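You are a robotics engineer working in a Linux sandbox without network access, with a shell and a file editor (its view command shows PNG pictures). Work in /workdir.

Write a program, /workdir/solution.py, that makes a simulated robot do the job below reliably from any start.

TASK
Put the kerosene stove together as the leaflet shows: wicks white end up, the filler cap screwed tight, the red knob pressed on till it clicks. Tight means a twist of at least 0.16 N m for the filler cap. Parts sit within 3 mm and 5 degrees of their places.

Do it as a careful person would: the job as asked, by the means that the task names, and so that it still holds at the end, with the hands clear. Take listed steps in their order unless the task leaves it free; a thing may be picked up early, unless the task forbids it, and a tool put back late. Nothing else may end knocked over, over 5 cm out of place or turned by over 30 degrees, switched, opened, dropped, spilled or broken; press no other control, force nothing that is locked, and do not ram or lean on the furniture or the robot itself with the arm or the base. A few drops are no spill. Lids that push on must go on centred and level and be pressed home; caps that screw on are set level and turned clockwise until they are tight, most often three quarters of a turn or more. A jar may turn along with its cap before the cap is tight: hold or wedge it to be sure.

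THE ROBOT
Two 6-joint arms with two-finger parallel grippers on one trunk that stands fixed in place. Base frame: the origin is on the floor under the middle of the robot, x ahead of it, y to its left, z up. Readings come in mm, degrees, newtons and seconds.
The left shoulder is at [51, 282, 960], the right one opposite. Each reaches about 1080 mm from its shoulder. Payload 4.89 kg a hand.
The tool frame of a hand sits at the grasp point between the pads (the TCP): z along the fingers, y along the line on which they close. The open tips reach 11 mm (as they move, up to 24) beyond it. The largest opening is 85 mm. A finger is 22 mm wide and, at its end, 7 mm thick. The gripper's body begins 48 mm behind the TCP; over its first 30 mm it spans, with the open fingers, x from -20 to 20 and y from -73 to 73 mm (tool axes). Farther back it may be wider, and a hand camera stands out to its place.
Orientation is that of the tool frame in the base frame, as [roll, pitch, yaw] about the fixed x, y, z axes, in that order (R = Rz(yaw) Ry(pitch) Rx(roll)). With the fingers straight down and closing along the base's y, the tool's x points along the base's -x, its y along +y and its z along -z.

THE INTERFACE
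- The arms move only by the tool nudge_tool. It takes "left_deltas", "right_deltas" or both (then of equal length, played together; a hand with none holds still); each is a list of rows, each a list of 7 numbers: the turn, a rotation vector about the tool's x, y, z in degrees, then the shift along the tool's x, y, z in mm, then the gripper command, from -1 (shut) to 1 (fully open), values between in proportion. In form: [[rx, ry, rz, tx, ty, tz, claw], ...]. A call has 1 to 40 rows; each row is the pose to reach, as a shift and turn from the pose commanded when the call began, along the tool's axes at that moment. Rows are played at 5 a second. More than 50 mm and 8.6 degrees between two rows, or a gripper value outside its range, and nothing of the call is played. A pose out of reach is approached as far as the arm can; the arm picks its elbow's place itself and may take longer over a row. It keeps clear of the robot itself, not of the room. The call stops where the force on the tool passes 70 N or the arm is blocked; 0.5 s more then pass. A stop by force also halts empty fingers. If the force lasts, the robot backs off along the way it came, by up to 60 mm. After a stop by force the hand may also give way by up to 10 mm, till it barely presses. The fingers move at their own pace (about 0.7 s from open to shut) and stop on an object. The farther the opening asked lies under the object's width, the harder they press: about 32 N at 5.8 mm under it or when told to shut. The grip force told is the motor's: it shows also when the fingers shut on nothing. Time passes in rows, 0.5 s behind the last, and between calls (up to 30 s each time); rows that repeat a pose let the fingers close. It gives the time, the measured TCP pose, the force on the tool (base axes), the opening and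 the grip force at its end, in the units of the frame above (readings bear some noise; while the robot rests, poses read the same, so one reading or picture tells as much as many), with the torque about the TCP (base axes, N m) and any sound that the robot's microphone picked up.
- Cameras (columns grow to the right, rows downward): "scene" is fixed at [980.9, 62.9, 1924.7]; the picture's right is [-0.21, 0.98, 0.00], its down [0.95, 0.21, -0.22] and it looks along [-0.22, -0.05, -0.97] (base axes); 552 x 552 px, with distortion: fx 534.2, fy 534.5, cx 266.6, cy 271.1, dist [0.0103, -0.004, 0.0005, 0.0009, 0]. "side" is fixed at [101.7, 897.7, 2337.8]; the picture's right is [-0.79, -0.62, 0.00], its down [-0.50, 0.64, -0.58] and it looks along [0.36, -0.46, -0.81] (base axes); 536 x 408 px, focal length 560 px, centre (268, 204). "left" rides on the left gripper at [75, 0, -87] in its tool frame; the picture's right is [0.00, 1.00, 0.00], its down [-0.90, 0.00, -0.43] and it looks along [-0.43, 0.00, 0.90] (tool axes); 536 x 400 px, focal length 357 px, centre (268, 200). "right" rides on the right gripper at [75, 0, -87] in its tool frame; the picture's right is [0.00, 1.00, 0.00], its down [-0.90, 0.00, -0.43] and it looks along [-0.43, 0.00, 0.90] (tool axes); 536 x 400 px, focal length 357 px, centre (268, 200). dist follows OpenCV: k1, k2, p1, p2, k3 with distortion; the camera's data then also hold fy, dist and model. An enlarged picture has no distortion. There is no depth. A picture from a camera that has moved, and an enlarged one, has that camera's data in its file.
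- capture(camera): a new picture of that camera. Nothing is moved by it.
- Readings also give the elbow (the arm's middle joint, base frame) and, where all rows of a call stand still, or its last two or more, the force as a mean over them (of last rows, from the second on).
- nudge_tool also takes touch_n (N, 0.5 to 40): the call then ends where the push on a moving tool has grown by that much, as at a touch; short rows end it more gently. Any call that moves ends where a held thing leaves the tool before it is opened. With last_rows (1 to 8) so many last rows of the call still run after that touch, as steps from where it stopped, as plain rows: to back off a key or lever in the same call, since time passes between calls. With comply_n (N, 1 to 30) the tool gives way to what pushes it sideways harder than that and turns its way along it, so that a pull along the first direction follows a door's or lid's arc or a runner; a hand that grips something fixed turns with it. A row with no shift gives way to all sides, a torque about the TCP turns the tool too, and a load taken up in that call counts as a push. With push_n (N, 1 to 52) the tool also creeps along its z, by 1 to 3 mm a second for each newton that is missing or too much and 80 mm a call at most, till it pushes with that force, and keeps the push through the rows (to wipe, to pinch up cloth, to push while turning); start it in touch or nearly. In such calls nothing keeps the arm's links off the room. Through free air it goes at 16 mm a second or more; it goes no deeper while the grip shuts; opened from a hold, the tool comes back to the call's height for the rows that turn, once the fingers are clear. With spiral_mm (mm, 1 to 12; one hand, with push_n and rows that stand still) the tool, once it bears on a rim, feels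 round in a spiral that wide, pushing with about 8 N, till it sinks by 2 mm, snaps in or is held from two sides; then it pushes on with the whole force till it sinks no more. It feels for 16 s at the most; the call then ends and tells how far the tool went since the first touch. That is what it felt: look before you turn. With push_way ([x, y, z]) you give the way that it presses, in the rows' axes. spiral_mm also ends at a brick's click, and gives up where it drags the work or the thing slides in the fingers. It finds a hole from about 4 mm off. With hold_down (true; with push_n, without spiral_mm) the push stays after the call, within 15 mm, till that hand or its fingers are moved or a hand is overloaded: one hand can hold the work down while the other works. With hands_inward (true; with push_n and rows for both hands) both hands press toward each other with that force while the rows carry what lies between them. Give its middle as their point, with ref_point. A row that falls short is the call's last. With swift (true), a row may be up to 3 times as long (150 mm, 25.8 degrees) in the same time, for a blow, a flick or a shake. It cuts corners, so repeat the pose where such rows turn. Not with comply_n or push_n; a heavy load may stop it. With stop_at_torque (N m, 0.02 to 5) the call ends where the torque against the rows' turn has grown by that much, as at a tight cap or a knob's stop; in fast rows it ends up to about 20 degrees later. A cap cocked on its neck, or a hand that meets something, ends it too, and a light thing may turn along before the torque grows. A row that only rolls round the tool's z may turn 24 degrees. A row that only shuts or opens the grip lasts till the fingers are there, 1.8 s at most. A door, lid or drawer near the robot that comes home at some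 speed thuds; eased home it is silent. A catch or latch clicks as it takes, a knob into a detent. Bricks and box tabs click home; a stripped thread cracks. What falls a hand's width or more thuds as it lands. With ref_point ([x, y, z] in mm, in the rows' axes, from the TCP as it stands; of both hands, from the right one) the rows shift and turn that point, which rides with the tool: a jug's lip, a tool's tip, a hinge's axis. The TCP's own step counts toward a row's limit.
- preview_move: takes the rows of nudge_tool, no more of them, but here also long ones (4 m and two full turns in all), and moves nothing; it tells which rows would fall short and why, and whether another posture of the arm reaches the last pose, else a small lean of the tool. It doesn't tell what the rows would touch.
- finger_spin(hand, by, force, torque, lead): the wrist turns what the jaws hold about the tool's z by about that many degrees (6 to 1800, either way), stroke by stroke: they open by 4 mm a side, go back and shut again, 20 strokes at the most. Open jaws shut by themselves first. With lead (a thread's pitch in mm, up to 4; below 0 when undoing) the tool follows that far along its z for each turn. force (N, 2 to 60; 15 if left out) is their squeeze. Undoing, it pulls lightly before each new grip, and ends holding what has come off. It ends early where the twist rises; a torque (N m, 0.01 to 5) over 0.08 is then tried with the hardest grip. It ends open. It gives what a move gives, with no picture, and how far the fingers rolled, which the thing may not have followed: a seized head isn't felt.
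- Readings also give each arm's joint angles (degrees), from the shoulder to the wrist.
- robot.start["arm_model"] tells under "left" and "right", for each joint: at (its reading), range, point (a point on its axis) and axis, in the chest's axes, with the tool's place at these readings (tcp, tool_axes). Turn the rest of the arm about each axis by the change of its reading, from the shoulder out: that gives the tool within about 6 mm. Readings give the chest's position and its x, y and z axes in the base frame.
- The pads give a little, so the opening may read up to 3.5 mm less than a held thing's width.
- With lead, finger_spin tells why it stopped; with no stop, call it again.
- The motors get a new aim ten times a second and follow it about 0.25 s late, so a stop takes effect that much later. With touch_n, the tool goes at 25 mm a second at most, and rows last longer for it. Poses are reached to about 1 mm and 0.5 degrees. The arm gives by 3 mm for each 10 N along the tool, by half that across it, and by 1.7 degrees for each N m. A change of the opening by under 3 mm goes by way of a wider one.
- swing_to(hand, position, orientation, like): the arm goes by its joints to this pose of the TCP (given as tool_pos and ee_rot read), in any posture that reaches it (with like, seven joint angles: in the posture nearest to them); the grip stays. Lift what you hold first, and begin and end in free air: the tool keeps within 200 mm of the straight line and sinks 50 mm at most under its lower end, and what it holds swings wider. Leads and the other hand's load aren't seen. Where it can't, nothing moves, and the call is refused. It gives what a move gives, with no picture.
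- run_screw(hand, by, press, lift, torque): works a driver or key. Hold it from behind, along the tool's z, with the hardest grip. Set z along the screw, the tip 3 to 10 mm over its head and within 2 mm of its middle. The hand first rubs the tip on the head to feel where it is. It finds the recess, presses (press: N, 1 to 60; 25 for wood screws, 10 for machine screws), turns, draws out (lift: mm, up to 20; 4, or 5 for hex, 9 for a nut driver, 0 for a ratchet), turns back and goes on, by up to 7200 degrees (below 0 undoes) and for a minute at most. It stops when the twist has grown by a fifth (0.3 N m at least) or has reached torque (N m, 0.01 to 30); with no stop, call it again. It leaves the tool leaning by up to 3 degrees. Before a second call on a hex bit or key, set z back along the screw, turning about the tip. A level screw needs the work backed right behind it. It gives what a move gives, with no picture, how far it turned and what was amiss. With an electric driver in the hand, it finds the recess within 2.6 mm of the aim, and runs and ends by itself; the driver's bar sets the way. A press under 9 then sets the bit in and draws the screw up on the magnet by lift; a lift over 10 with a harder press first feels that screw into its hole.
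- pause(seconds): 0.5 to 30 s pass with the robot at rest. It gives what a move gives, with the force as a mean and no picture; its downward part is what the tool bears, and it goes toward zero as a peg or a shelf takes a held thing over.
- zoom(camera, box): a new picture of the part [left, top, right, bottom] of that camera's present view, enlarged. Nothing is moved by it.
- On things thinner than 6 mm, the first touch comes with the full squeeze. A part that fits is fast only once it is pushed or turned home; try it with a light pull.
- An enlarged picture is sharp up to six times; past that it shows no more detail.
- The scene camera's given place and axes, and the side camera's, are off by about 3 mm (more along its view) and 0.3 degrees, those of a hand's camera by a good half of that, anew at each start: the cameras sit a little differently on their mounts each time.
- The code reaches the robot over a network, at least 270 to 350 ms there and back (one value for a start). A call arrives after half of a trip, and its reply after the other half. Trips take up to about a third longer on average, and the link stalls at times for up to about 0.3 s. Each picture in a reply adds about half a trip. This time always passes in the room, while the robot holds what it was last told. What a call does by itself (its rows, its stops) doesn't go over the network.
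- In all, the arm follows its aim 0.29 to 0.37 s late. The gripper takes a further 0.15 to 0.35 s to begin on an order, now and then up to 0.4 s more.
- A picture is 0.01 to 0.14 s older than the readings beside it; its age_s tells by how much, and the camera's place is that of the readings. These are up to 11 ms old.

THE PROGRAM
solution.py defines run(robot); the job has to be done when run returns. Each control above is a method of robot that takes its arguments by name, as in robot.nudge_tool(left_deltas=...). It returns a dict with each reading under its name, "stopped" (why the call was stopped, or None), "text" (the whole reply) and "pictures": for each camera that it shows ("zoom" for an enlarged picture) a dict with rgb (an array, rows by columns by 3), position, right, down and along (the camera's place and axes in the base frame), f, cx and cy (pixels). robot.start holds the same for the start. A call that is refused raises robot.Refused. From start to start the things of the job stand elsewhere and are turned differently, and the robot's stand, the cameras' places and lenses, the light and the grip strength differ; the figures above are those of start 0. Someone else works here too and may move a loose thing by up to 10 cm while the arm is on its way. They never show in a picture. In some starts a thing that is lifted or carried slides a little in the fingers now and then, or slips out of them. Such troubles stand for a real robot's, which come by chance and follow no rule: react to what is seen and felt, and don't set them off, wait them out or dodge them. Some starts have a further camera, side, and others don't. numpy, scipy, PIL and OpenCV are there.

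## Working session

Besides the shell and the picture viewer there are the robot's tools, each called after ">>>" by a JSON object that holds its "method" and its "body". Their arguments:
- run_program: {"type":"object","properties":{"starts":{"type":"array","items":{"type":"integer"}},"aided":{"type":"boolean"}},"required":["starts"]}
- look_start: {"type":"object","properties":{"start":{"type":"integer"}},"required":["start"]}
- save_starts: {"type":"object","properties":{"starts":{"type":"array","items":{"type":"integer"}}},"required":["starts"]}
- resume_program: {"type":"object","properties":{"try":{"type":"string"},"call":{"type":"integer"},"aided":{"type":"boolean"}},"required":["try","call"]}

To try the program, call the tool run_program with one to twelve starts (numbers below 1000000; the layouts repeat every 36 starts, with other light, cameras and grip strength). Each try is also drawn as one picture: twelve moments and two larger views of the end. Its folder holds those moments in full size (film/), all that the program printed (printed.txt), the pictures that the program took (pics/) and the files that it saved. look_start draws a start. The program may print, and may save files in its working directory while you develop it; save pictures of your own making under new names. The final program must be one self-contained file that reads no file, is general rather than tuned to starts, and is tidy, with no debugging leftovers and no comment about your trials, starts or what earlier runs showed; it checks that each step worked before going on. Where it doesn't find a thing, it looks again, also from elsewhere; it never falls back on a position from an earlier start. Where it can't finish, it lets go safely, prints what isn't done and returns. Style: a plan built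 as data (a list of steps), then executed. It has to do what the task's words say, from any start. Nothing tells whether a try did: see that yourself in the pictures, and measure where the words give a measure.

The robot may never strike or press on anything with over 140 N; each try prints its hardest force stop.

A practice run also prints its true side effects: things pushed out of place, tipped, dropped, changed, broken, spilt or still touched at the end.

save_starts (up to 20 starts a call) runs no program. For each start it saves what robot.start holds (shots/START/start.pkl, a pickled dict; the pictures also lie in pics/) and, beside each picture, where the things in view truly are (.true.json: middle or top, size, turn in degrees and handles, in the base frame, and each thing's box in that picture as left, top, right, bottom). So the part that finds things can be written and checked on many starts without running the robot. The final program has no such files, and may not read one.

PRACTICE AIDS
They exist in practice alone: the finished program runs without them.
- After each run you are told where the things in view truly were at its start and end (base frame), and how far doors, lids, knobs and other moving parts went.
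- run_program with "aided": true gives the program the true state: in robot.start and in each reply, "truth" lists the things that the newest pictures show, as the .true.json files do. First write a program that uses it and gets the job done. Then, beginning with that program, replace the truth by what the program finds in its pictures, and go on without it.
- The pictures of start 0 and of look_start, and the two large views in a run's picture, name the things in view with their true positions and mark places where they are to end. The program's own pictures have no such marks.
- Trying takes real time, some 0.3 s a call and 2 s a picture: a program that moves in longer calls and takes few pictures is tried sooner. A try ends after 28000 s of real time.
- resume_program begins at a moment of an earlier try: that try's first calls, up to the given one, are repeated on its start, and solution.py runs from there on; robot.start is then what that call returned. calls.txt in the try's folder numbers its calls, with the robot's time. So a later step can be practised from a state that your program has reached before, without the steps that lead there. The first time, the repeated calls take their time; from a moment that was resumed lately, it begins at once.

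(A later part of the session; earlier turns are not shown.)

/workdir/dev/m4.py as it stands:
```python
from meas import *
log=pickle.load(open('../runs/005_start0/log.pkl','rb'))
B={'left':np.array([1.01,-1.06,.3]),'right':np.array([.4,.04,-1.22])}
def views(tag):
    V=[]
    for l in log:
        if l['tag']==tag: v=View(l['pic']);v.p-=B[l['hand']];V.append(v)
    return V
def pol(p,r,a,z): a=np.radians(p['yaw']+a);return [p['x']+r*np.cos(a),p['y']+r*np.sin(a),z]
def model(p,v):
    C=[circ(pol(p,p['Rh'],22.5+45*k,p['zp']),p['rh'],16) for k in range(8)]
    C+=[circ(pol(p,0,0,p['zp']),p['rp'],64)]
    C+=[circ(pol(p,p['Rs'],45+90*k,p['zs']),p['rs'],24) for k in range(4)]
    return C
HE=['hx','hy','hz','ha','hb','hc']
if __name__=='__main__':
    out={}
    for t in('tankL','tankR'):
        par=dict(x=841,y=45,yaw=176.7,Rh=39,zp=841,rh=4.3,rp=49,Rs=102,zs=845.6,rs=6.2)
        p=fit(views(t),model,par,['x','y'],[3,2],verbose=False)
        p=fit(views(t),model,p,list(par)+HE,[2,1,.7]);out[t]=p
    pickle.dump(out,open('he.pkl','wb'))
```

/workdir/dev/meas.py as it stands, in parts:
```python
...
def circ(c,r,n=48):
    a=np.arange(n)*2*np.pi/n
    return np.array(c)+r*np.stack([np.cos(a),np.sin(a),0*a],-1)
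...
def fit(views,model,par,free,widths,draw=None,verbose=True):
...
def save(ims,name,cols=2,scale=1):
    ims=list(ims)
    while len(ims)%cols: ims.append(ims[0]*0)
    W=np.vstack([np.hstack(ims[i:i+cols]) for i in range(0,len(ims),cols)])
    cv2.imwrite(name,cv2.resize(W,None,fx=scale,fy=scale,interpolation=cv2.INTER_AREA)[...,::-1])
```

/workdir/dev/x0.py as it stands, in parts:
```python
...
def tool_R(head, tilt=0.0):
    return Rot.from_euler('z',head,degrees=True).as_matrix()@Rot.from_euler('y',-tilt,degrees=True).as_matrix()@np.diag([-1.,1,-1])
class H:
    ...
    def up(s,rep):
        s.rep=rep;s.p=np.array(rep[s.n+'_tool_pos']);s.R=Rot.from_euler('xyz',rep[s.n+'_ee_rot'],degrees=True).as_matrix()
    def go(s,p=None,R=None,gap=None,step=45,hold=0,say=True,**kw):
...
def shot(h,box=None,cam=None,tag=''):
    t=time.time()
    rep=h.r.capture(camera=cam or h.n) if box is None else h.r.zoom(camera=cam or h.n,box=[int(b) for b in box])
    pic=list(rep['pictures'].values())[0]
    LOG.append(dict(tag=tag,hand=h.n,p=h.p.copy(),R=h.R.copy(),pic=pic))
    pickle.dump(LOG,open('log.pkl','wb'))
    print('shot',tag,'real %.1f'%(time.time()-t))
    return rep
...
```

```bash
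cd /workdir/dev; cat > m5.py <<'E'
from m4 import *
import sys
he=pickle.load(open('he.pkl','rb'));HL={k:he['tankL'][k] for k in HE};HR={k:he['tankR'][k] for k in HE}
def arc(v,c,r,near,span=70,n=20):
    a0=np.arctan2(v.p[1]-c[1],v.p[0]-c[0])+(0 if near else np.pi);a=a0+np.radians(np.linspace(-span,span,n))
    return np.array(c)+r*np.stack([np.cos(a),np.sin(a),0*a],-1)
def sides(v,x,y,r,z0,z1,n=10):
    a0=np.arctan2(v.p[1]-y,v.p[0]-x);d=np.hypot(v.p[1]-y,v.p[0]-x);da=np.arccos(min(r/d,1))
    return [np.stack([np.full(n,x+r*np.cos(a0+s*da)),np.full(n,y+r*np.sin(a0+s*da)),np.linspace(z0,z1,n)],-1) for s in(-1,1)]
ims=[]
def do(tag,H,par,model,ws=(2,1,.5),show=-1,sel=None,pre=None):
    print(tag);V=views(tag);V=[V[i] for i in sel] if sel else V
    p={**H,**par}
    if pre: p=fit(V,model,p,['x','y'],pre,verbose=False)
    p=fit(V,model,p,list(par),ws,draw=1);ims.append(p['ims'][show])
do('cap',HL,dict(x=677,y=50,r=13,z=754.5,rk=13.5),lambda p,v:[arc(v,(p['x'],p['y'],p['z']),p['r'],0,85)]+sides(v,p['x'],p['y'],p['rk'],744,752),pre=[2])
do('knob',HR,dict(x=702,y=-430,r=12,z=757,rk=12.5,rt=11.5,zt=758),lambda p,v:[arc(v,(p['x'],p['y'],p['z']),p['r'],0,85),arc(v,(p['x'],p['y'],p['zt']),p['rt'],1,60),arc(v,(p['x'],p['y'],740),p['rk'],1,60)]+sides(v,p['x'],p['y'],p['rk'],744,752),sel=[1,3,5],pre=[2])
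do('spindle',HR,dict(x=741,y=51,rc=7,zc=822,r=2.7,rt=1.7,zt=836,zb=816),lambda p,v:[arc(v,(p['x'],p['y'],p['zc']),p['rc'],1,120),arc(v,(p['x'],p['y'],p['zb']),p['rc'],1,60),circ((p['x'],p['y'],p['zt']),p['rt'],16)]+sides(v,p['x'],p['y'],p['r'],826,833),pre=[2,1],ws=(1,.7,.4))
do('neck',HR,dict(x=846.7,y=145,rc=12,zc=819,r=9,rt=8,zt=830,zb=816),lambda p,v:[arc(v,(p['x'],p['y'],p['zc']),p['rc'],1,100),arc(v,(p['x'],p['y'],p['zb']),p['rc'],1,50),circ((p['x'],p['y'],p['zt']),p['rt'],24)]+sides(v,p['x'],p['y'],p['r'],822,827),pre=[2,1],ws=(1.5,.7,.4))
do('spreader',HR,dict(x=784,y=-260,r=31,z=749,rk=6.5,rt=6,zt=766),lambda p,v:[circ((p['x'],p['y'],p['z']),p['r']),arc(v,(p['x'],p['y'],p['zt']),p['rt'],0,70),arc(v,(p['x'],p['y'],p['z']),p['rk'],1,70)],pre=[2])
for t,x,y,r,z in(('inner',788,-356,28,815),('outer',955,-352,53,835),('shield',948,-183,75.5,850)):
    do(t,HR,dict(x=x,y=y,ro=r,ri=r-2.5,z=z-.5,rw=r-.5),lambda p,v:[arc(v,(p['x'],p['y'],p['z']),p['ro'],0,85),arc(v,(p['x'],p['y'],p['z']),p['ri'],1,85),arc(v,(p['x'],p['y'],740),p['rw'],1,50)],ws=(1.2,.8,.5))
def ring(p,v):
    C=[arc(v,(p['x'],p['y'],p['z']),p['ro'],0,85,40),arc(v,(p['x'],p['y'],740),p['ro'],1,85,40),arc(v,(p['x'],p['y'],p['z']),p['ri'],1,85,40)]
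    for k in range(4):
        c=pol(p,p['Rh'],45+90*k,p['z']);C+=[arc(v,c,p['rh'],1,80,10)]
        a=np.radians(p['yaw']+90*k);e=np.array([np.cos(a),np.sin(a),0]);n=np.array([-e[1],e[0],0]);c=np.array([p['x'],p['y'],0]);s=-np.sign((v.p-c)@n)
        C+=[c+np.linspace(60,75,8)[:,None]*e+s*n*p['t']+[0,0,p['zf']],c+np.linspace(60,75,8)[:,None]*e-s*n*p['t']+[0,0,p['z']]]
    return C
do('ring',HL,dict(x=873,y=346,yaw=0,ro=120,ri=82,z=744,Rh=102,rh=4.5,t=2.5,zf=762),ring,ws=(4,2,1))
def post(p,v):
    C=[arc(v,(p['x'],p['y'],p['z']),p['r'],1,80),arc(v,(p['x'],p['y'],p['z']),p['rp'],1,60)]+sides(v,p['x'],p['y'],p['r'],790,870)
    return C
do('post',HL,dict(x=670,y=342,r=5.8,z=878,rp=3.7),post,sel=[1,3,5],ws=(1.5,1,.5))
def wick(p,v):
    return [arc(v,(p['x'],p['y'],p['z']),p['rt'],0,70,12)]+sides(v,p['x'],p['y'],p['rw'],777,783)+sides(v,p['x'],p['y'],p['r'],760,772)
do('wick',HR,dict(x=655,y=-253,r=3.7,z=787,rt=2.7,rw=3.8),wick,ws=(1.5,.8,.4))
save(ims,'../pics/a.png',4,0.45)
E
python3 m5.py
```

```text
cap
{'x': 676.657, 'y': 49.767, 'r': 13.992, 'z': 754.645, 'rk': 14.368}
med res [0.88, 0.97, 0.34]
knob
{'x': 702.34, 'y': -429.294, 'r': 12.112, 'z': 757.826, 'rk': 12.946, 'rt': 14.303, 'zt': 758.512}
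med res [2.16, 2.12, 1.09]
spindle
{'x': 740.445, 'y': 51.227, 'rc': 7.988, 'zc': 821.527, 'r': 2.988, 'rt': 2.001, 'zt': 833.242, 'zb': 815.251}
med res [0.53, 0.39, 1.95]
neck
{'x': 846.988, 'y': 146.313, 'rc': 12.163, 'zc': 818.426, 'r': 8.986, 'rt': 8.507, 'zt': 829.048, 'zb': 815.642}
med res [0.46, 1.18, 0.94]
spreader
{'x': 784.57, 'y': -259.853, 'r': 30.99, 'z': 751.003, 'rk': 6.225, 'rt': 6.803, 'zt': 766.494}
med res [0.39, 0.46, 0.39]
inner
{'x': 788.331, 'y': -356.076, 'ro': 27.977, 'ri': 25.172, 'z': 815.245, 'rw': 27.357}
med res [0.19, 0.31, 0.27]
outer
{'x': 955.18, 'y': -351.524, 'ro': 52.978, 'ri': 50.16, 'z': 834.928, 'rw': 52.414}
med res [0.25, 0.27, 1.67]
shield
{'x': 947.921, 'y': -182.72, 'ro': 75.146, 'ri': 72.458, 'z': 850.27, 'rw': 74.857}
med res [0.16, 0.18, 0.32]
ring
{'x': 873.199, 'y': 345.86, 'yaw': -0.129, 'ro': 118.061, 'ri': 83.993, 'z': 744.733, 'Rh': 102.069, 'rh': 4.496, 't': 2.514, 'zf': 761.417}
med res [0.24, 0.21, 0.25]
post
{'x': 670.091, 'y': 342.192, 'r': 5.984, 'z': 880.835, 'rp': 5.955}
med res [0.63, 0.31, 0.24]
wick
{'x': 655.296, 'y': -252.486, 'r': 3.935, 'z': 787.278, 'rt': 3.215, 'rw': 3.835}
med res [0.31, 0.57, 0.73, 1.38, 0.31, 0.4]
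```

View /workdir/pics/a.png

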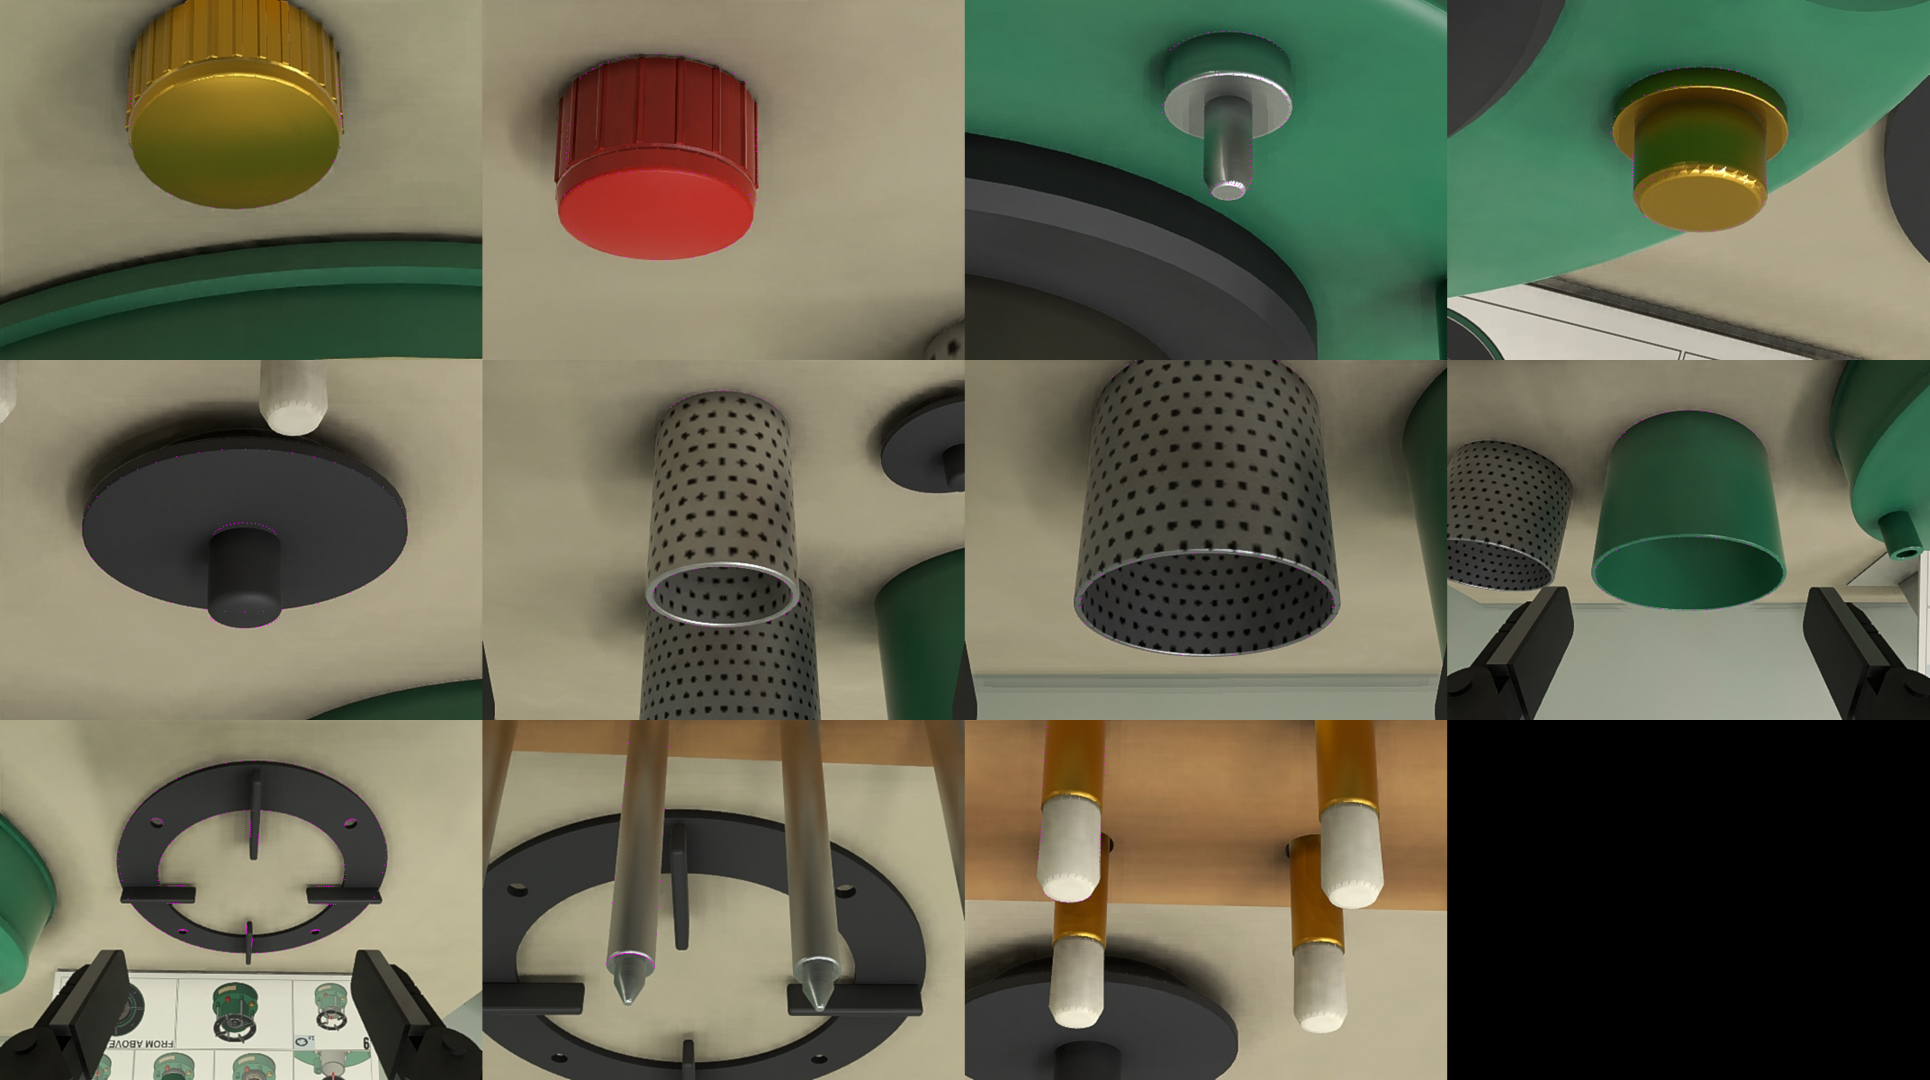

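```bash
cd /workdir
cat > dev/e3.py <<'E'
def run(robot):
    L=H(robot,'left');Rh=H(robot,'right')
    L.go([800,100,950],tool_R(-20),hold=2)
    def step(d,n=1,**kw):
        p=L.p.copy();row=[0,0,0,*(L.R.T@np.array(d,float)),1.0]
        rep=robot.nudge_tool(left_deltas=[[float(x) for x in row]]*n,**kw);L.up(rep);print(d,n,(L.p-p).round(2),L.p,rep['left_ee_rot'],rep['left_joint angles'])
    for i in range(3): step([0,0,0],2)
    for i in range(2): rep=robot.pause(seconds=0.5);L.up(rep);print('pause',L.p)
    for d in [[.3,0,0]]*5+[[-.3,0,0]]*5+[[0,.3,0]]*4+[[0,-.3,0]]*4+[[0,0,-3]]*4: step(d,2)
    L.go([620,350,1050],tool_R(0))
    h=Rh
    h.go([700,-330,900],tool_R(0),gap=0)
    h.go([650,-380,790],tool_R(0),gap=0,hold=2)
    shot(h,tag='closed')
    for gap in (0,10,30,56,85):
        h.go([650,-380,775],tool_R(0),gap=gap,hold=4)
        rep=h.go([650,-380,745],step=1,touch_n=3)
        rep=robot.pause(seconds=0.5);h.up(rep);print(h.p,rep['right_force'])
        h.go(h.p+[0,0,10])
    h.go([700,-200,950])
    R=tool_R(30,0)
    h.go([841,45,900],R,gap=70,hold=3)
    h.go([841,45,862],R,hold=2,step=10)
    h.go(gap=0,hold=5)
    shot(h,tag='boss')
    h.go(h.p+[0,0,15],step=2,hold=3)
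    shot(h,tag='boss')
    h.go(h.p+[-30,70,0],tool_R(-10),step=10,hold=3)
    h.go(h.p+[0,0,-20],step=1,touch_n=15)
    h.go(gap=70,hold=4)
    h.go(h.p+[0,0,100])
E
cat dev/x0.py dev/e3.py | sed "s/^    print('shot'.*//" > solution.py
```

```text
(no output)
```

>>> {"method": "run_program", "body": {"starts": [0], "aided": true}}

```text
start 0: the program ran to its end; ended at 119 s after 63 calls; force stops 0; side effects: none; picture: runs/006_start0/film.png
truly, at the start (base frame, mm): stove tank middle [841.0, 45.0, 794.0], turned -93.0 degrees; wick middle [658.0, -181.0, 766.0], turned -93.0 degrees; wick middle [657.0, -217.0, 766.0], turned -93.0 degrees; wick middle [655.0, -253.0, 766.0], turned -93.0 degrees; wick middle [653.0, -288.0, 766.0], turned -93.0 degrees; wick middle [696.0, -182.0, 766.0], turned -93.0 degrees; wick middle [695.0, -218.0, 766.0], turned -93.0 degrees; wick middle [693.0, -254.0, 766.0], turned -93.0 degrees; wick middle [691.0, -290.0, 766.0], turned -93.0 degrees; inner chimney middle [788.0, -356.0, 777.0], turned 46.0 degrees; outer chimney middle [955.0, -352.0, 787.0], turned -153.0 degrees; heat shield middle [948.0, -183.0, 795.0], turned -88.0 degrees; flame spreader middle [784.0, -260.0, 753.0], turned -93.0 degrees; stove post middle [674.0, 434.0, 818.0], turned -93.0 degrees; stove post middle [672.0, 388.0, 818.0], turned -93.0 degrees; stove post middle [670.0, 342.0, 818.0], turned -93.0 degrees
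truly, at the end (base frame, mm): stove tank middle [830.0, 71.0, 794.0], turned -109.0 degrees; wick middle [655.0, -253.0, 766.0], turned -93.0 degrees; wick middle [653.0, -288.0, 766.0], turned -93.0 degrees; wick middle [691.0, -290.0, 766.0], turned -93.0 degrees; inner chimney middle [788.0, -356.0, 777.0], turned 46.0 degrees; outer chimney middle [955.0, -352.0, 787.0], turned -153.0 degrees; heat shield middle [948.0, -183.0, 795.0], turned -88.0 degrees; flame spreader middle [784.0, -260.0, 753.0], turned -93.0 degrees; stove post middle [674.0, 434.0, 818.0], turned -93.0 degrees; stove post middle [672.0, 388.0, 818.0], turned -93.0 degrees; stove post middle [670.0, 342.0, 818.0], turned -93.0 degrees; stove post middle [668.0, 296.0, 818.0], turned -93.0 degrees; pan support middle [873.0, 346.0, 751.0], turned -90.0 degrees; filler cap middle [677.0, 50.0, 748.0], turned -88.0 degrees; wick knob middle [702.0, -430.0, 749.0], turned -15.0 degrees; post block middle [671.0, 365.0, 755.0], turned -93.0 degrees
 56.1 0.4 stopped in row 19 (right hand): the force on the tool changed by as much as was asked; the commanded pose now lies on the row's line, as far along as the tool got []
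[ 649.9 -380.4  759.9] [-0.8, -0.1, 0.2]
right t 79.9 real 0.4 pos [ 649.7 -380.5  770.3] err [-0.2 -0.1  0.4] [0. 0. 0.] F [0.8, 0.1, -0.9] T [-0.02, -0.01, 0.01] gap 56.1 0.1 None []
right t 81.8 real 0.6 pos [ 649.7 -380.2  774.8] err [-0.3 -0.2 -0.2] [-0.2  0.2 -0. ] F [0.1, 0.1, -0.4] T [0.0, 0.05, -0.01] gap 84.7 0.0 None []
right t 88.3 real 2.0 pos [ 650.3 -379.8  750.9] err [0.3 0.2 5.9] [0.1 0.  0. ] F [0.7, 0.6, 0.8] T [-0.06, 0.01, 0.04] gap 84.7 0.9 stopped in row 28 (right hand): the force on the tool changed by as much as was asked; the commanded pose now lies on the row's line, as far along as the tool got []
[ 650.3 -379.8  750.9] [0.0, 0.2, 1.7]
right t 90.8 real 0.5 pos [ 651.4 -379.6  761. ] err [1.1 0.2 0.1] [-0.1 -0.  -0. ] F [0.0, 0.3, 0.1] T [0.01, 0.0, 0.01] gap 84.7 0.1 None []
right t 92.9 real 0.7 pos [ 700.9 -197.9  950.5] err [0.9 2.1 0.5] [ 0.2 -0.1  0. ] F [-0.5, 0.3, 0.6] T [0.02, 0.01, 0.02] gap 84.7 0.0 None []
right t 96.9 real 1.1 pos [840.3  43.  898.5] err [-0.7 -2.  -1.5] [-0.5   0.06 -0.  ] F [0.0, -0.3, 0.0] T [-0.04, 0.02, 0.0] gap 69.9 0.2 None []
right t 99.0 real 1.2 pos [841.2  45.5 863.6] err [0.2 0.5 1.6] [-0. -0.  0.] F [0.4, 0.1, -0.3] T [0.02, -0.05, 0.02] gap 69.9 0.1 None []
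right t 101.6 real 1.3 pos [841.2  45.5 864. ] err [0.  0.  0.4] [ 0.09  0.05 -0.1 ] F [0.3, 1.3, 0.5] T [-0.54, -0.25, 0.11] gap 48.1 31.6 None []
right t 105.4 real 1.9 pos [842.1  46.2 877.8] err [ 0.9  0.7 -1.2] [ 0.05 -0.09  0.1 ] F [0.1, -0.3, -21.1] T [-0.02, 0.01, 0.01] gap 48.1 31.9 None []
right t 108.0 real 1.3 pos [829.7  71.2 877.6] err [ 17.6 -45.   -0.2] [-1.0e-02  3.0e-01 -2.5e+01] F [-0.3, 0.7, -22.4] T [0.01, -0.01, -0.03] gap 48.1 31.7 None []
right t 113.3 real 3.4 pos [828.4  70.8 864.2] err [-1.3 -0.4  6.6] [ 0.17 -0.26  0.  ] F [-0.7, -1.4, -18.0] T [-0.02, 0.07, 0.19] gap 48.1 31.3 stopped in row 21 (right hand): the force on the tool changed by as much as was asked; the commanded pose now lies on the row's line, as far along as the tool got []
right t 117.5 real 1.8 pos [827.1  70.8 864.5] err [-1.3  0.   0.3] [0. 0. 0.] F [0.3, -0.4, -0.4] T [-0.01, -0.01, 0.0] gap 70.9 0.0 None []
right t 118.8 real 0.5 pos [825.6  69.6 897.2] err [ -1.5  -1.2 -67.3] [-0.06  0.61  0.  ] F [-0.2, 0.3, 0.8] T [-0.03, -0.01, -0.03] gap 70.9 0.0 None []
```

```bash
cd /workdir; head -42 runs/006_start0/printed.txt | sed 's/real [0-9.]*//' | cut -c1-190
```

```text
left t 2.4  pos [800.7  99.7 949.3] err [ 0.7 -0.3 -0.7] [-0.07 -0.19 -0.1 ] F [0.2, 0.2, 0.1] T [0.04, -0.02, 0.01] gap 85.4 0.0 None []
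[0, 0, 0] 2 [ 0.1  0.1 -0.2] [800.8  99.8 949.1] [180.0, -0.1, 160.1] [13.8, 46.7, 0.0, 52.2, 98.7, 90.0, -6.1]
[0, 0, 0] 2 [0. 0. 0.] [800.8  99.8 949.1] [180.0, -0.1, 160.1] [13.8, 46.7, 0.0, 52.2, 98.7, 90.0, -6.1]
[0, 0, 0] 2 [0. 0. 0.] [800.8  99.8 949.1] [180.0, -0.1, 160.1] [13.8, 46.7, 0.0, 52.2, 98.7, 90.0, -6.1]
pause [800.8  99.8 949.1]
pause [800.8  99.8 949.1]
[0.3, 0, 0] 2 [0. 0. 0.] [800.8  99.8 949.1] [180.0, -0.1, 160.1] [13.8, 46.7, 0.0, 52.2, 98.7, 90.0, -6.1]
[0.3, 0, 0] 2 [0. 0. 0.] [800.8  99.8 949.1] [180.0, -0.1, 160.1] [13.8, 46.7, 0.0, 52.2, 98.7, 90.0, -6.1]
[0.3, 0, 0] 2 [0. 0. 0.] [800.8  99.8 949.1] [180.0, -0.1, 160.1] [13.8, 46.7, 0.0, 52.2, 98.7, 90.0, -6.1]
[0.3, 0, 0] 2 [1.2 0.4 0.8] [802.  100.2 949.9] [180.0, -0.1, 160.1] [13.8, 46.8, 0.0, 51.8, 98.5, 90.0, -6.1]
[0.3, 0, 0] 2 [0.  0.  0.1] [802.  100.2 950. ] [180.0, -0.1, 160.1] [13.8, 46.8, 0.0, 51.8, 98.5, 90.0, -6.1]
[-0.3, 0, 0] 2 [-1.2 -0.5  0.2] [800.8  99.7 950.2] [180.0, -0.1, 160.1] [13.8, 46.6, 0.0, 52.1, 98.6, 90.0, -6.1]
[-0.3, 0, 0] 2 [0.1 0.  0. ] [800.9  99.7 950.2] [180.0, -0.1, 160.1] [13.8, 46.7, 0.0, 52.1, 98.6, 90.0, -6.1]
[-0.3, 0, 0] 2 [-0.9  0.   0. ] [800.   99.7 950.2] [180.0, -0.1, 160.1] [13.8, 46.5, 0.0, 52.3, 98.7, 90.0, -6.0]
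[-0.3, 0, 0] 2 [0. 0. 0.] [800.   99.7 950.2] [180.0, -0.1, 160.1] [13.8, 46.5, 0.0, 52.3, 98.7, 90.0, -6.0]
[-0.3, 0, 0] 2 [0. 0. 0.] [800.   99.7 950.2] [180.0, -0.1, 160.1] [13.8, 46.5, 0.0, 52.3, 98.7, 90.0, -6.0]
[0, 0.3, 0] 2 [0. 0. 0.] [800.   99.7 950.2] [180.0, -0.1, 160.1] [13.8, 46.5, 0.0, 52.3, 98.7, 90.0, -6.0]
[0, 0.3, 0] 2 [-0.3  1.   0.2] [799.7 100.7 950.4] [180.0, -0.1, 160.1] [13.8, 46.4, 0.0, 52.5, 98.8, 90.0, -6.1]
[0, 0.3, 0] 2 [ 0.  -0.1 -0.1] [799.7 100.6 950.3] [180.0, -0.1, 160.1] [13.8, 46.4, 0.0, 52.5, 98.8, 90.0, -6.1]
[0, 0.3, 0] 2 [-0.2  1.2 -0.1] [799.5 101.8 950.2] [180.0, -0.1, 160.1] [13.7, 46.3, 0.0, 52.7, 98.8, 90.0, -6.2]
[0, -0.3, 0] 2 [ 0.3 -1.1 -0.2] [799.8 100.7 950. ] [180.0, -0.1, 160.1] [13.8, 46.4, 0.0, 52.5, 98.7, 90.0, -6.1]
[0, -0.3, 0] 2 [0.  0.  0.1] [799.8 100.7 950.1] [180.0, -0.1, 160.1] [13.8, 46.4, 0.0, 52.5, 98.7, 90.0, -6.1]
[0, -0.3, 0] 2 [ 0.1 -1.   0. ] [799.9  99.7 950.1] [180.0, -0.2, 160.1] [13.8, 46.5, 0.0, 52.3, 98.7, 90.0, -6.0]
[0, -0.3, 0] 2 [0.  0.  0.1] [799.9  99.7 950.2] [180.0, -0.1, 160.1] [13.8, 46.5, 0.0, 52.3, 98.7, 90.0, -6.0]
[0, 0, -3] 2 [ 0.2 -0.1 -3.3] [800.1  99.6 946.9] [180.0, -0.1, 160.1] [13.8, 46.6, 0.0, 52.6, 99.1, 90.0, -6.0]
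[0, 0, -3] 2 [-0.2  0.1 -3.3] [799.9  99.7 943.6] [180.0, -0.1, 160.1] [13.8, 46.7, 0.0, 52.9, 99.5, 90.0, -6.0]
[0, 0, -3] 2 [ 0.3  0.  -2.1] [800.2  99.7 941.5] [180.0, -0.1, 160.1] [13.8, 46.8, 0.0, 53.1, 99.7, 90.0, -6.0]
[0, 0, -3] 2 [-0.5  1.  -3.3] [799.7 100.7 938.2] [180.0, -0.1, 160.1] [13.8, 46.8, 0.0, 53.6, 100.2, 90.0, -6.1]
left t 41.5  pos [ 620.1  349.1 1050. ] err [ 0.1 -0.9  0. ] [0.2 0.2 0. ] F [-0.5, 0.2, 0.0] T [0.02, 0.02, -0.03] gap 85.4 0.0 None []
right t 43.6  pos [ 700.2 -329.5  899.7] err [ 0.2  0.5 -0.3] [ 0.  -0.4  0. ] F [0.7, 0.7, -0.1] T [-0.03, -0.02, 0.01] gap 0.0 26.2 None []
right t 45.6  pos [ 650.2 -379.6  789.8] err [ 0.2  0.4 -0.2] [-0.2  0.3 -0. ] F [0.2, -0.2, -1.3] T [-0.02, 0.01, -0.04] gap 0.0 26.0 None []
right t 48.1  pos [ 650.  -380.6  774.8] err [ 0.  -0.6 -0.2] [0.3 0.3 0. ] F [-0.2, -0.7, 0.0] T [-0.02, 0.0, -0.01] gap 0.0 25.8 None []
right t 52.0  pos [ 650.7 -380.6  763.9] err [ 0.7 -0.6 18.9] [ 0.  -0.1 -0. ] F [0.2, 0.8, -0.1] T [0.0, -0.03, 0.03] gap 0.0 25.8 stopped in row 15 (right hand): the force on the tool chan
[ 650.8 -380.7  763.9] [0.0, -0.8, 0.2]
right t 54.5  pos [ 650.7 -380.8  773.7] err [-0.1 -0.1 -0.2] [0. 0. 0.] F [0.5, 0.0, 0.4] T [0.01, 0.0, 0.0] gap 0.0 26.1 None []
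right t 56.5  pos [ 649.7 -379.9  774.8] err [-0.3  0.1 -0.2] [-0.1 -0.3  0. ] F [0.1, 0.0, 0.4] T [0.0, 0.0, 0.0] gap 10.0 0.0 None []
right t 60.0  pos [ 650.  -379.9  764.3] err [ 0.   0.1 19.3] [0. 0. 0.] F [-1.2, -0.1, 0.8] T [0.01, 0.0, 0.01] gap 10.0 0.1 stopped in row 13 (right hand): the force on the tool changed by
[ 650.  -379.9  764.3] [-0.4, -0.1, 0.4]
right t 62.5  pos [ 649.5 -379.1  773.9] err [-0.5  0.8 -0.4] [0. 0. 0.] F [-0.5, 0.5, -1.1] T [0.01, 0.0, 0.0] gap 10.0 0.0 None []
right t 64.4  pos [ 650.8 -379.9  775.1] err [0.8 0.1 0.1] [-0.2  0.2 -0. ] F [0.3, 0.7, 0.0] T [0.0, -0.02, 0.0] gap 30.0 0.1 None []
right t 68.3  pos [ 650.3 -381.1  763.6] err [ 0.3 -1.1 18.6] [0. 0. 0.] F [-0.7, -0.3, 0.6] T [-0.03, -0.01, -0.02] gap 30.0 0.1 stopped in row 15 (right hand): the force on the tool change
[ 650.3 -381.1  763.6] [0.2, 0.5, -0.2]
```

```bash
cd /workdir; cat > dev/e4.py <<'E'
def run(robot):
    L=H(robot,'left');Rh=H(robot,'right')
    L.go([800,100,950],tool_R(0),hold=2,say=False)
    R0=tool_R(0);out=[];cmd=np.zeros(3)
    def step(d,n=1,w=(0,0,0)):
        d=np.array(d,float)
        rows=[[*w,*(R0.T@d*min(k+1,n)/n),1.0] for k in range(n+1)]
        rep=robot.nudge_tool(left_deltas=[[float(x) for x in r] for r in rows]);L.up(rep);cmd[:]+=d;out.append([*cmd,*L.p,*rep['left_ee_rot']])
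    for ax in range(3):
        for s in (1,-1):
            for i in range(16): step(np.eye(3)[ax]*0.2*s)
    for k in range(12):
        d=np.array([[10,0,0],[0,10,0],[0,0,10],[-5,-5,5]][k%4],float);step(d,3);step(-d+[0.15,0,0]*np.array(k>=4),3)
    pickle.dump(np.array(out),open('steps.pkl','wb'))
    L.go([620,350,1050],tool_R(0),say=False)
    h=Rh
    h.go([700,-200,950],say=False)
    R=tool_R(30,0)
    h.go([841,45,900],R,gap=70,hold=3,say=False)
    h.go([841,45,864],R,hold=2,step=10,say=False)
    h.go(gap=0,hold=5)
    h.go(h.p+[0,0,12],step=2,hold=3)
    h.go(h.p+[-45,-45,0],tool_R(-15),step=10,hold=3)
    h.go(h.p+[0,0,-20],step=1,touch_n=15)
    h.go(gap=70,hold=4)
    h.go(h.p+[0,0,100])
E
cat dev/x0.py dev/e4.py | sed "s/^    print('shot'.*//" > solution.py
```

```text
(no output)
```

>>> {"method": "run_program", "body": {"starts": [0], "aided": true}}

```text
start 0: the program ran to its end; ended at 203 s after 131 calls; force stops 0; side effects: none; picture: runs/007_start0/film.png
truly, at the start (base frame, mm): stove tank middle [841.0, 45.0, 794.0], turned -93.0 degrees; wick middle [658.0, -181.0, 766.0], turned -93.0 degrees; wick middle [657.0, -217.0, 766.0], turned -93.0 degrees; wick middle [655.0, -253.0, 766.0], turned -93.0 degrees; wick middle [653.0, -288.0, 766.0], turned -93.0 degrees; wick middle [696.0, -182.0, 766.0], turned -93.0 degrees; wick middle [695.0, -218.0, 766.0], turned -93.0 degrees; wick middle [693.0, -254.0, 766.0], turned -93.0 degrees; wick middle [691.0, -290.0, 766.0], turned -93.0 degrees; inner chimney middle [788.0, -356.0, 777.0], turned 46.0 degrees; outer chimney middle [955.0, -352.0, 787.0], turned -153.0 degrees; heat shield middle [948.0, -183.0, 795.0], turned -88.0 degrees; flame spreader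 middle [784.0, -260.0, 753.0], turned -93.0 degrees; stove post middle [674.0, 434.0, 818.0], turned -93.0 degrees; stove post middle [672.0, 388.0, 818.0], turned -93.0 degrees; stove post middle [670.0, 342.0, 818.0], turned -93.0 degrees
truly, at the end (base frame, mm): stove tank middle [796.0, 0.0, 794.0], turned -139.0 degrees; wick middle [658.0, -181.0, 766.0], turned -93.0 degrees; wick middle [657.0, -217.0, 766.0], turned -93.0 degrees; wick middle [696.0, -182.0, 766.0], turned -93.0 degrees; wick middle [695.0, -218.0, 766.0], turned -93.0 degrees; wick middle [693.0, -254.0, 766.0], turned -93.0 degrees; wick middle [691.0, -290.0, 766.0], turned -93.0 degrees; inner chimney middle [788.0, -356.0, 777.0], turned 46.0 degrees; outer chimney middle [955.0, -352.0, 787.0], turned -153.0 degrees; heat shield middle [948.0, -183.0, 795.0], turned -88.0 degrees; flame spreader middle [784.0, -260.0, 753.0], turned -93.0 degrees; stove post middle [674.0, 434.0, 818.0], turned -93.0 degrees; stove post middle [672.0, 388.0, 818.0], turned -93.0 degrees; stove post middle [670.0, 342.0, 818.0], turned -93.0 degrees; stove post middle [668.0, 296.0, 818.0], turned -93.0 degrees; pan support middle [873.0, 346.0, 751.0], turned -90.0 degrees
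right t 187.2 real 1.9 pos [840.9  45.3 864.2] err [ 0.1 -0.1  0. ] [0. 0. 0.] F [0.5, -0.1, 0.8] T [-0.18, -0.08, 0.26] gap 48.1 31.9 None []
right t 189.9 real 1.8 pos [842.9  45.9 868.4] err [ 2.   0.6 -7.8] [ 0.05 -0.09 -0.  ] F [0.3, 0.1, -21.6] T [-0.02, -0.02, 0.01] gap 48.1 31.3 None []
right t 193.7 real 2.1 pos [796.9   1.7 875.1] err [-1.   0.8  6.7] [ 0.07 -0.12  0.2 ] F [0.7, -0.2, -21.7] T [0.05, 0.08, 0.05] gap 48.1 30.8 None []
right t 198.5 real 6.4 pos [7.964e+02 5.000e-01 8.650e+02] err [-0.5 -1.2  9.9] [ 0.01  0.41 -0.  ] F [0.8, 0.0, -19.3] T [-0.14, 0.06, 0.01] gap 47.6 30.3 stopped in row 20 (right hand): the force on the tool changed by as much as was asked; the commanded pose now lies on the row's line, as far along as the tool got []
right t 201.7 real 1.6 pos [7.954e+02 1.000e-01 8.639e+02] err [-1.  -0.4 -1.1] [-0.03 -0.1  -0.  ] F [0.3, 0.0, -0.3] T [0.01, -0.01, -0.01] gap 70.2 0.1 None []
right t 203.2 real 0.7 pos [7.948e+02 1.000e-01 9.643e+02] err [-0.6  0.   0.4] [0.03 0.1  0.  ] F [0.4, -0.3, -0.6] T [-0.02, 0.0, -0.01] gap 70.2 0.1 None []
```

```bash
cd /workdir; python3 - <<'E'
import pickle,numpy as np
o=pickle.load(open('runs/007_start0/steps.pkl','rb'))
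np.set_printoptions(linewidth=200,suppress=True,precision=1)
for ax in range(3):
    s=o[32*ax:32*ax+32];print('cmd',s[:,ax]);print('act',s[:,3+ax]-[800,100,950][ax])
print(np.c_[o[97::2,0],o[97::2,3:6]-[800,100,950],o[97::2,6:]].round(2).T)
E
```

```text
cmd [0.2 0.4 0.6 0.8 1.  1.2 1.4 1.6 1.8 2.  2.2 2.4 2.6 2.8 3.  3.2 3.  2.8 2.6 2.4 2.2 2.  1.8 1.6 1.4 1.2 1.  0.8 0.6 0.4 0.2 0. ]
act [1.  1.  1.  1.  1.  1.  1.  1.  1.  1.  1.  2.  2.  2.  3.1 3.1 1.8 1.9 1.9 1.9 1.9 1.9 1.9 1.9 1.9 1.9 1.2 1.2 1.2 1.2 0.2 0.2]
cmd [0.2 0.4 0.6 0.8 1.  1.2 1.4 1.6 1.8 2.  2.2 2.4 2.6 2.8 3.  3.2 3.  2.8 2.6 2.4 2.2 2.  1.8 1.6 1.4 1.2 1.  0.8 0.6 0.4 0.2 0. ]
act [ 0.8  0.8  0.8  0.8  1.8  1.7  1.7  1.7  1.7  1.7  1.7  1.9  2.8  2.8  2.8  2.5  2.5  2.7  2.7  2.7  1.7  1.7  1.7  1.7  0.5  0.5  0.5  0.5  0.5  0.5  0.5 -0.4]
cmd [0.2 0.4 0.6 0.8 1.  1.2 1.4 1.6 1.8 2.  2.2 2.4 2.6 2.8 3.  3.2 3.  2.8 2.6 2.4 2.2 2.  1.8 1.6 1.4 1.2 1.  0.8 0.6 0.4 0.2 0. ]
act [ 0.3  0.4  0.3  0.3  0.2  1.7  1.6  1.6  1.6  1.6  2.3  2.3  2.3  2.3  3.4  3.4  2.4  2.5  2.6  2.6  2.5  2.5  1.5  1.5  1.7  1.5  1.6  0.6  0.7  0.8 -0.3 -0.3]
[[  0.    0.    0.    0.    0.1   0.3   0.5   0.6   0.8   0.9   1.1   1.2]
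 [ -0.1  -0.6  -0.2  -0.1   0.3   0.2   0.4   0.5   0.6   0.5   0.4   1.2]
 [  0.7   0.6   0.7  -0.2   0.2  -1.   -0.1   0.8   0.4  -0.1   0.    0.3]
 [ -0.1  -0.6  -0.2  -0.2  -0.8   0.3   0.4   0.    0.2   0.1   0.1   0.1]
 [180.  180.  180.  180.  180.  180.  180.  180.  180.  180.  180.  180. ]
 [  0.    0.    0.    0.    0.    0.    0.    0.    0.    0.    0.    0. ]
 [180.  180.  180.  180.  180.  180.  180.  180.  180.  180.  180.  180. ]]
```

```bash
cd /workdir
cat > dev/x1.py <<'E'
import numpy as np, pickle, time
from scipy.spatial.transform import Rotation as Rot
UP=np.array([0,0,1.])
def tool_R(head, tilt=0.0):
    return Rot.from_euler('z',head,degrees=True).as_matrix()@Rot.from_euler('y',-tilt,degrees=True).as_matrix()@np.diag([-1.,1,-1])
class H:
    def __init__(s,robot,name):
        s.r=robot;s.n=name;s.gap=robot.start[name+'_finger_gap'];s.gap=min(s.gap,85);s.up(robot.start);s.sync()
    def sync(s): s.cp,s.cR,s.k=s.p.copy(),s.R.copy(),1
    def up(s,rep):
        s.rep=rep;s.p=np.array(rep[s.n+'_tool_pos']);s.R=Rot.from_euler('xyz',rep[s.n+'_ee_rot'],degrees=True).as_matrix()
    def say(s,tag=''):
        rep=s.rep;extra=[l for l in rep['text'].split('\n') if not l.startswith(('left_','right_','time_s','chest','left joints','right joints'))]
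        print(tag,s.n[0],'t',rep['time_s'],s.p,'e',(s.p-s.cp).round(1),Rot.from_matrix(s.R@s.cR.T).as_rotvec(degrees=True).round(1),'F',rep[s.n+'_force'],'T',rep[s.n+'_torque'],'gap',rep[s.n+'_finger_gap'],rep[s.n+'_grip_force'],' | '.join(e[:230].replace('the force on the tool changed by as much as was asked; the commanded pose now lies on the row\'s line, as far along as the tool got','TOUCH') for e in extra))
    def go(s,p=None,R=None,gap=None,step=40,hold=1,tag=None,free=True,**kw):
        p=s.cp if p is None else np.array(p,float);R=s.cR if R is None else R
        if gap is not None:s.gap=gap
        d=s.cR.T@(p-s.cp);w=Rot.from_matrix(s.cR.T@R).as_rotvec(degrees=True)
        n=int(max(1,np.ceil(np.linalg.norm(d)/step),np.ceil(np.linalg.norm(w)/8)))
        rows=[[*(w*k/n),*(d*k/n),s.gap/42.5-1] for k in list(range(1,n+1))+[n]*hold]
        rep=s.r.nudge_tool(**{s.n+'_deltas':[[float(v) for v in r] for r in rows]},**kw);s.up(rep)
        if 'push_n' in kw: s.sync()
        elif rep['stopped'] or np.linalg.norm(s.p-p)>15:
            u=p-s.cp;t=np.clip((s.p-s.cp)@u/max(u@u,1e-9),0,1);s.cp=s.cp+t*u;s.cR=s.cR@Rot.from_rotvec(w*t,degrees=True).as_matrix()
        else:
            s.cp,s.cR=p,R
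            if free and np.linalg.norm(d)>3 and np.linalg.norm(rep[s.n+'_force'])<2:
                s.k+=1;g=max(1/s.k,0.25);s.cp=s.cp+g*(s.p-s.cp);s.cR=Rot.from_rotvec(g*Rot.from_matrix(s.R@s.cR.T).as_rotvec()).as_matrix()@s.cR
        if tag is not None: s.say(tag)
        return rep
    def dz(s,dz,**kw): return s.go(s.cp+UP*dz,**kw)
LOG=[]
def shot(h,box=None,cam=None,tag='',at=None,z=1):
    if at is not None:
        R=h.R;Q=(np.array(at)-h.p)@R-[75,0,-87];Q=np.array([[0,1,0],[-0.9025,0,-0.4306],[-0.4306,0,0.9025]])@Q
        u=np.clip(268+357*Q[0]/Q[2],268/z,536-268/z);v=np.clip(200+357*Q[1]/Q[2],200/z,400-200/z);box=[u-268/z,v-200/z,u+268/z,v+200/z]
    rep=h.r.capture(camera=cam or h.n) if box is None else h.r.zoom(camera=cam or h.n,box=[int(b) for b in box])
    pic=list(rep['pictures'].values())[0]
    LOG.append(dict(tag=tag,hand=h.n,p=h.p.copy(),R=h.R.copy(),pic=pic,truth=rep.get('truth')))
    pickle.dump(LOG,open('log.pkl','wb'))
    return rep
CAM=np.array([75,0,-87.]);ALONG=np.array([-0.4313,0,0.9022])
def look(h,P,dist,head,tilt):
    R=tool_R(head,tilt);p=np.array(P)-R@(CAM+ALONG*dist)
    return h.go(p,R)
def tcp(tip,R): return np.array(tip,float)-24*R[:,2]
TANK=np.array([841.08,45.25]);YAW=176.8
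def ontank(r,a,z): a=np.radians(YAW+a);return np.array([TANK[0]+r*np.cos(a),TANK[1]+r*np.sin(a),z])
E
cat > dev/e5.py <<'E'
def run(robot):
    L=H(robot,'left');h=H(robot,'right')
    L.go([620,300,1000])
    R=tool_R(20,0)
    h.go(tcp([702.3,-429.3,800],R),R,gap=45);h.go(tcp([702.3,-429.3,745],R),step=15);h.go(gap=0,hold=0,tag='grip knob')
    h.go(tcp([702.3,-429.3,900],R),tag='lift');shot(h,tag='knob',at=h.p+24*R[:,2],z=3)
    S=ontank(101,0,0)
    h.go(tcp(S+UP*900,R));h.go(tcp(S+UP*843,R),step=15,tag='over')
    look(L,S+UP*835,170,-70,30);shot(L,tag='knob',at=S+UP*835,z=3)
    h.dz(-20,step=1,touch_n=3,tag='touch')
    for i in range(9):
        h.dz(-1.5,hold=2,tag='press',free=False)
        if h.rep['right_force'][2]>35: break
    shot(L,tag='knob',at=S+UP*835,z=3)
    h.go(gap=45,hold=0,tag='open');h.dz(60);shot(L,tag='knob',at=S+UP*835,z=3)
    h.go([650,-250,950]);L.dz(60)
    g=L;R=tool_R(-20,0)
    g.go(tcp([676.7,49.8,900],R),R,gap=48);g.go(tcp([676.7,49.8,744],R),step=20);g.go(gap=0,hold=0,tag='grip cap')
    g.dz(150,tag='lift');N=ontank(101.2,-90.1,0)
    g.go(tcp(N+UP*890,R));g.go(tcp(N+UP*838,R),step=15,tag='over')
    look(h,N+UP*830,230,40,40);shot(h,tag='cap',at=N+UP*828,z=4)
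    g.dz(-20,step=1,touch_n=4,tag='touch');shot(h,tag='cap',at=N+UP*828,z=4)
    for i in range(10):
        R=g.cR@Rot.from_euler('z',20,degrees=True).as_matrix()
        g.go(g.cp-UP*0.1,R,tag='turn',free=False)
    shot(h,tag='cap',at=N+UP*828,z=4)
    for i in range(2):
        g.up(robot.finger_spin(hand='left',by=720,force=20,torque=0.25,lead=1.5));g.sync();g.say('spin')
        shot(h,tag='cap',at=N+UP*828,z=4)
    g.go(gap=48,hold=0);g.dz(80);shot(h,tag='cap',at=N+UP*828,z=4);shot(g,tag='cap')
E
cat dev/x1.py dev/e5.py > solution.py
```

```text
(no output)
```

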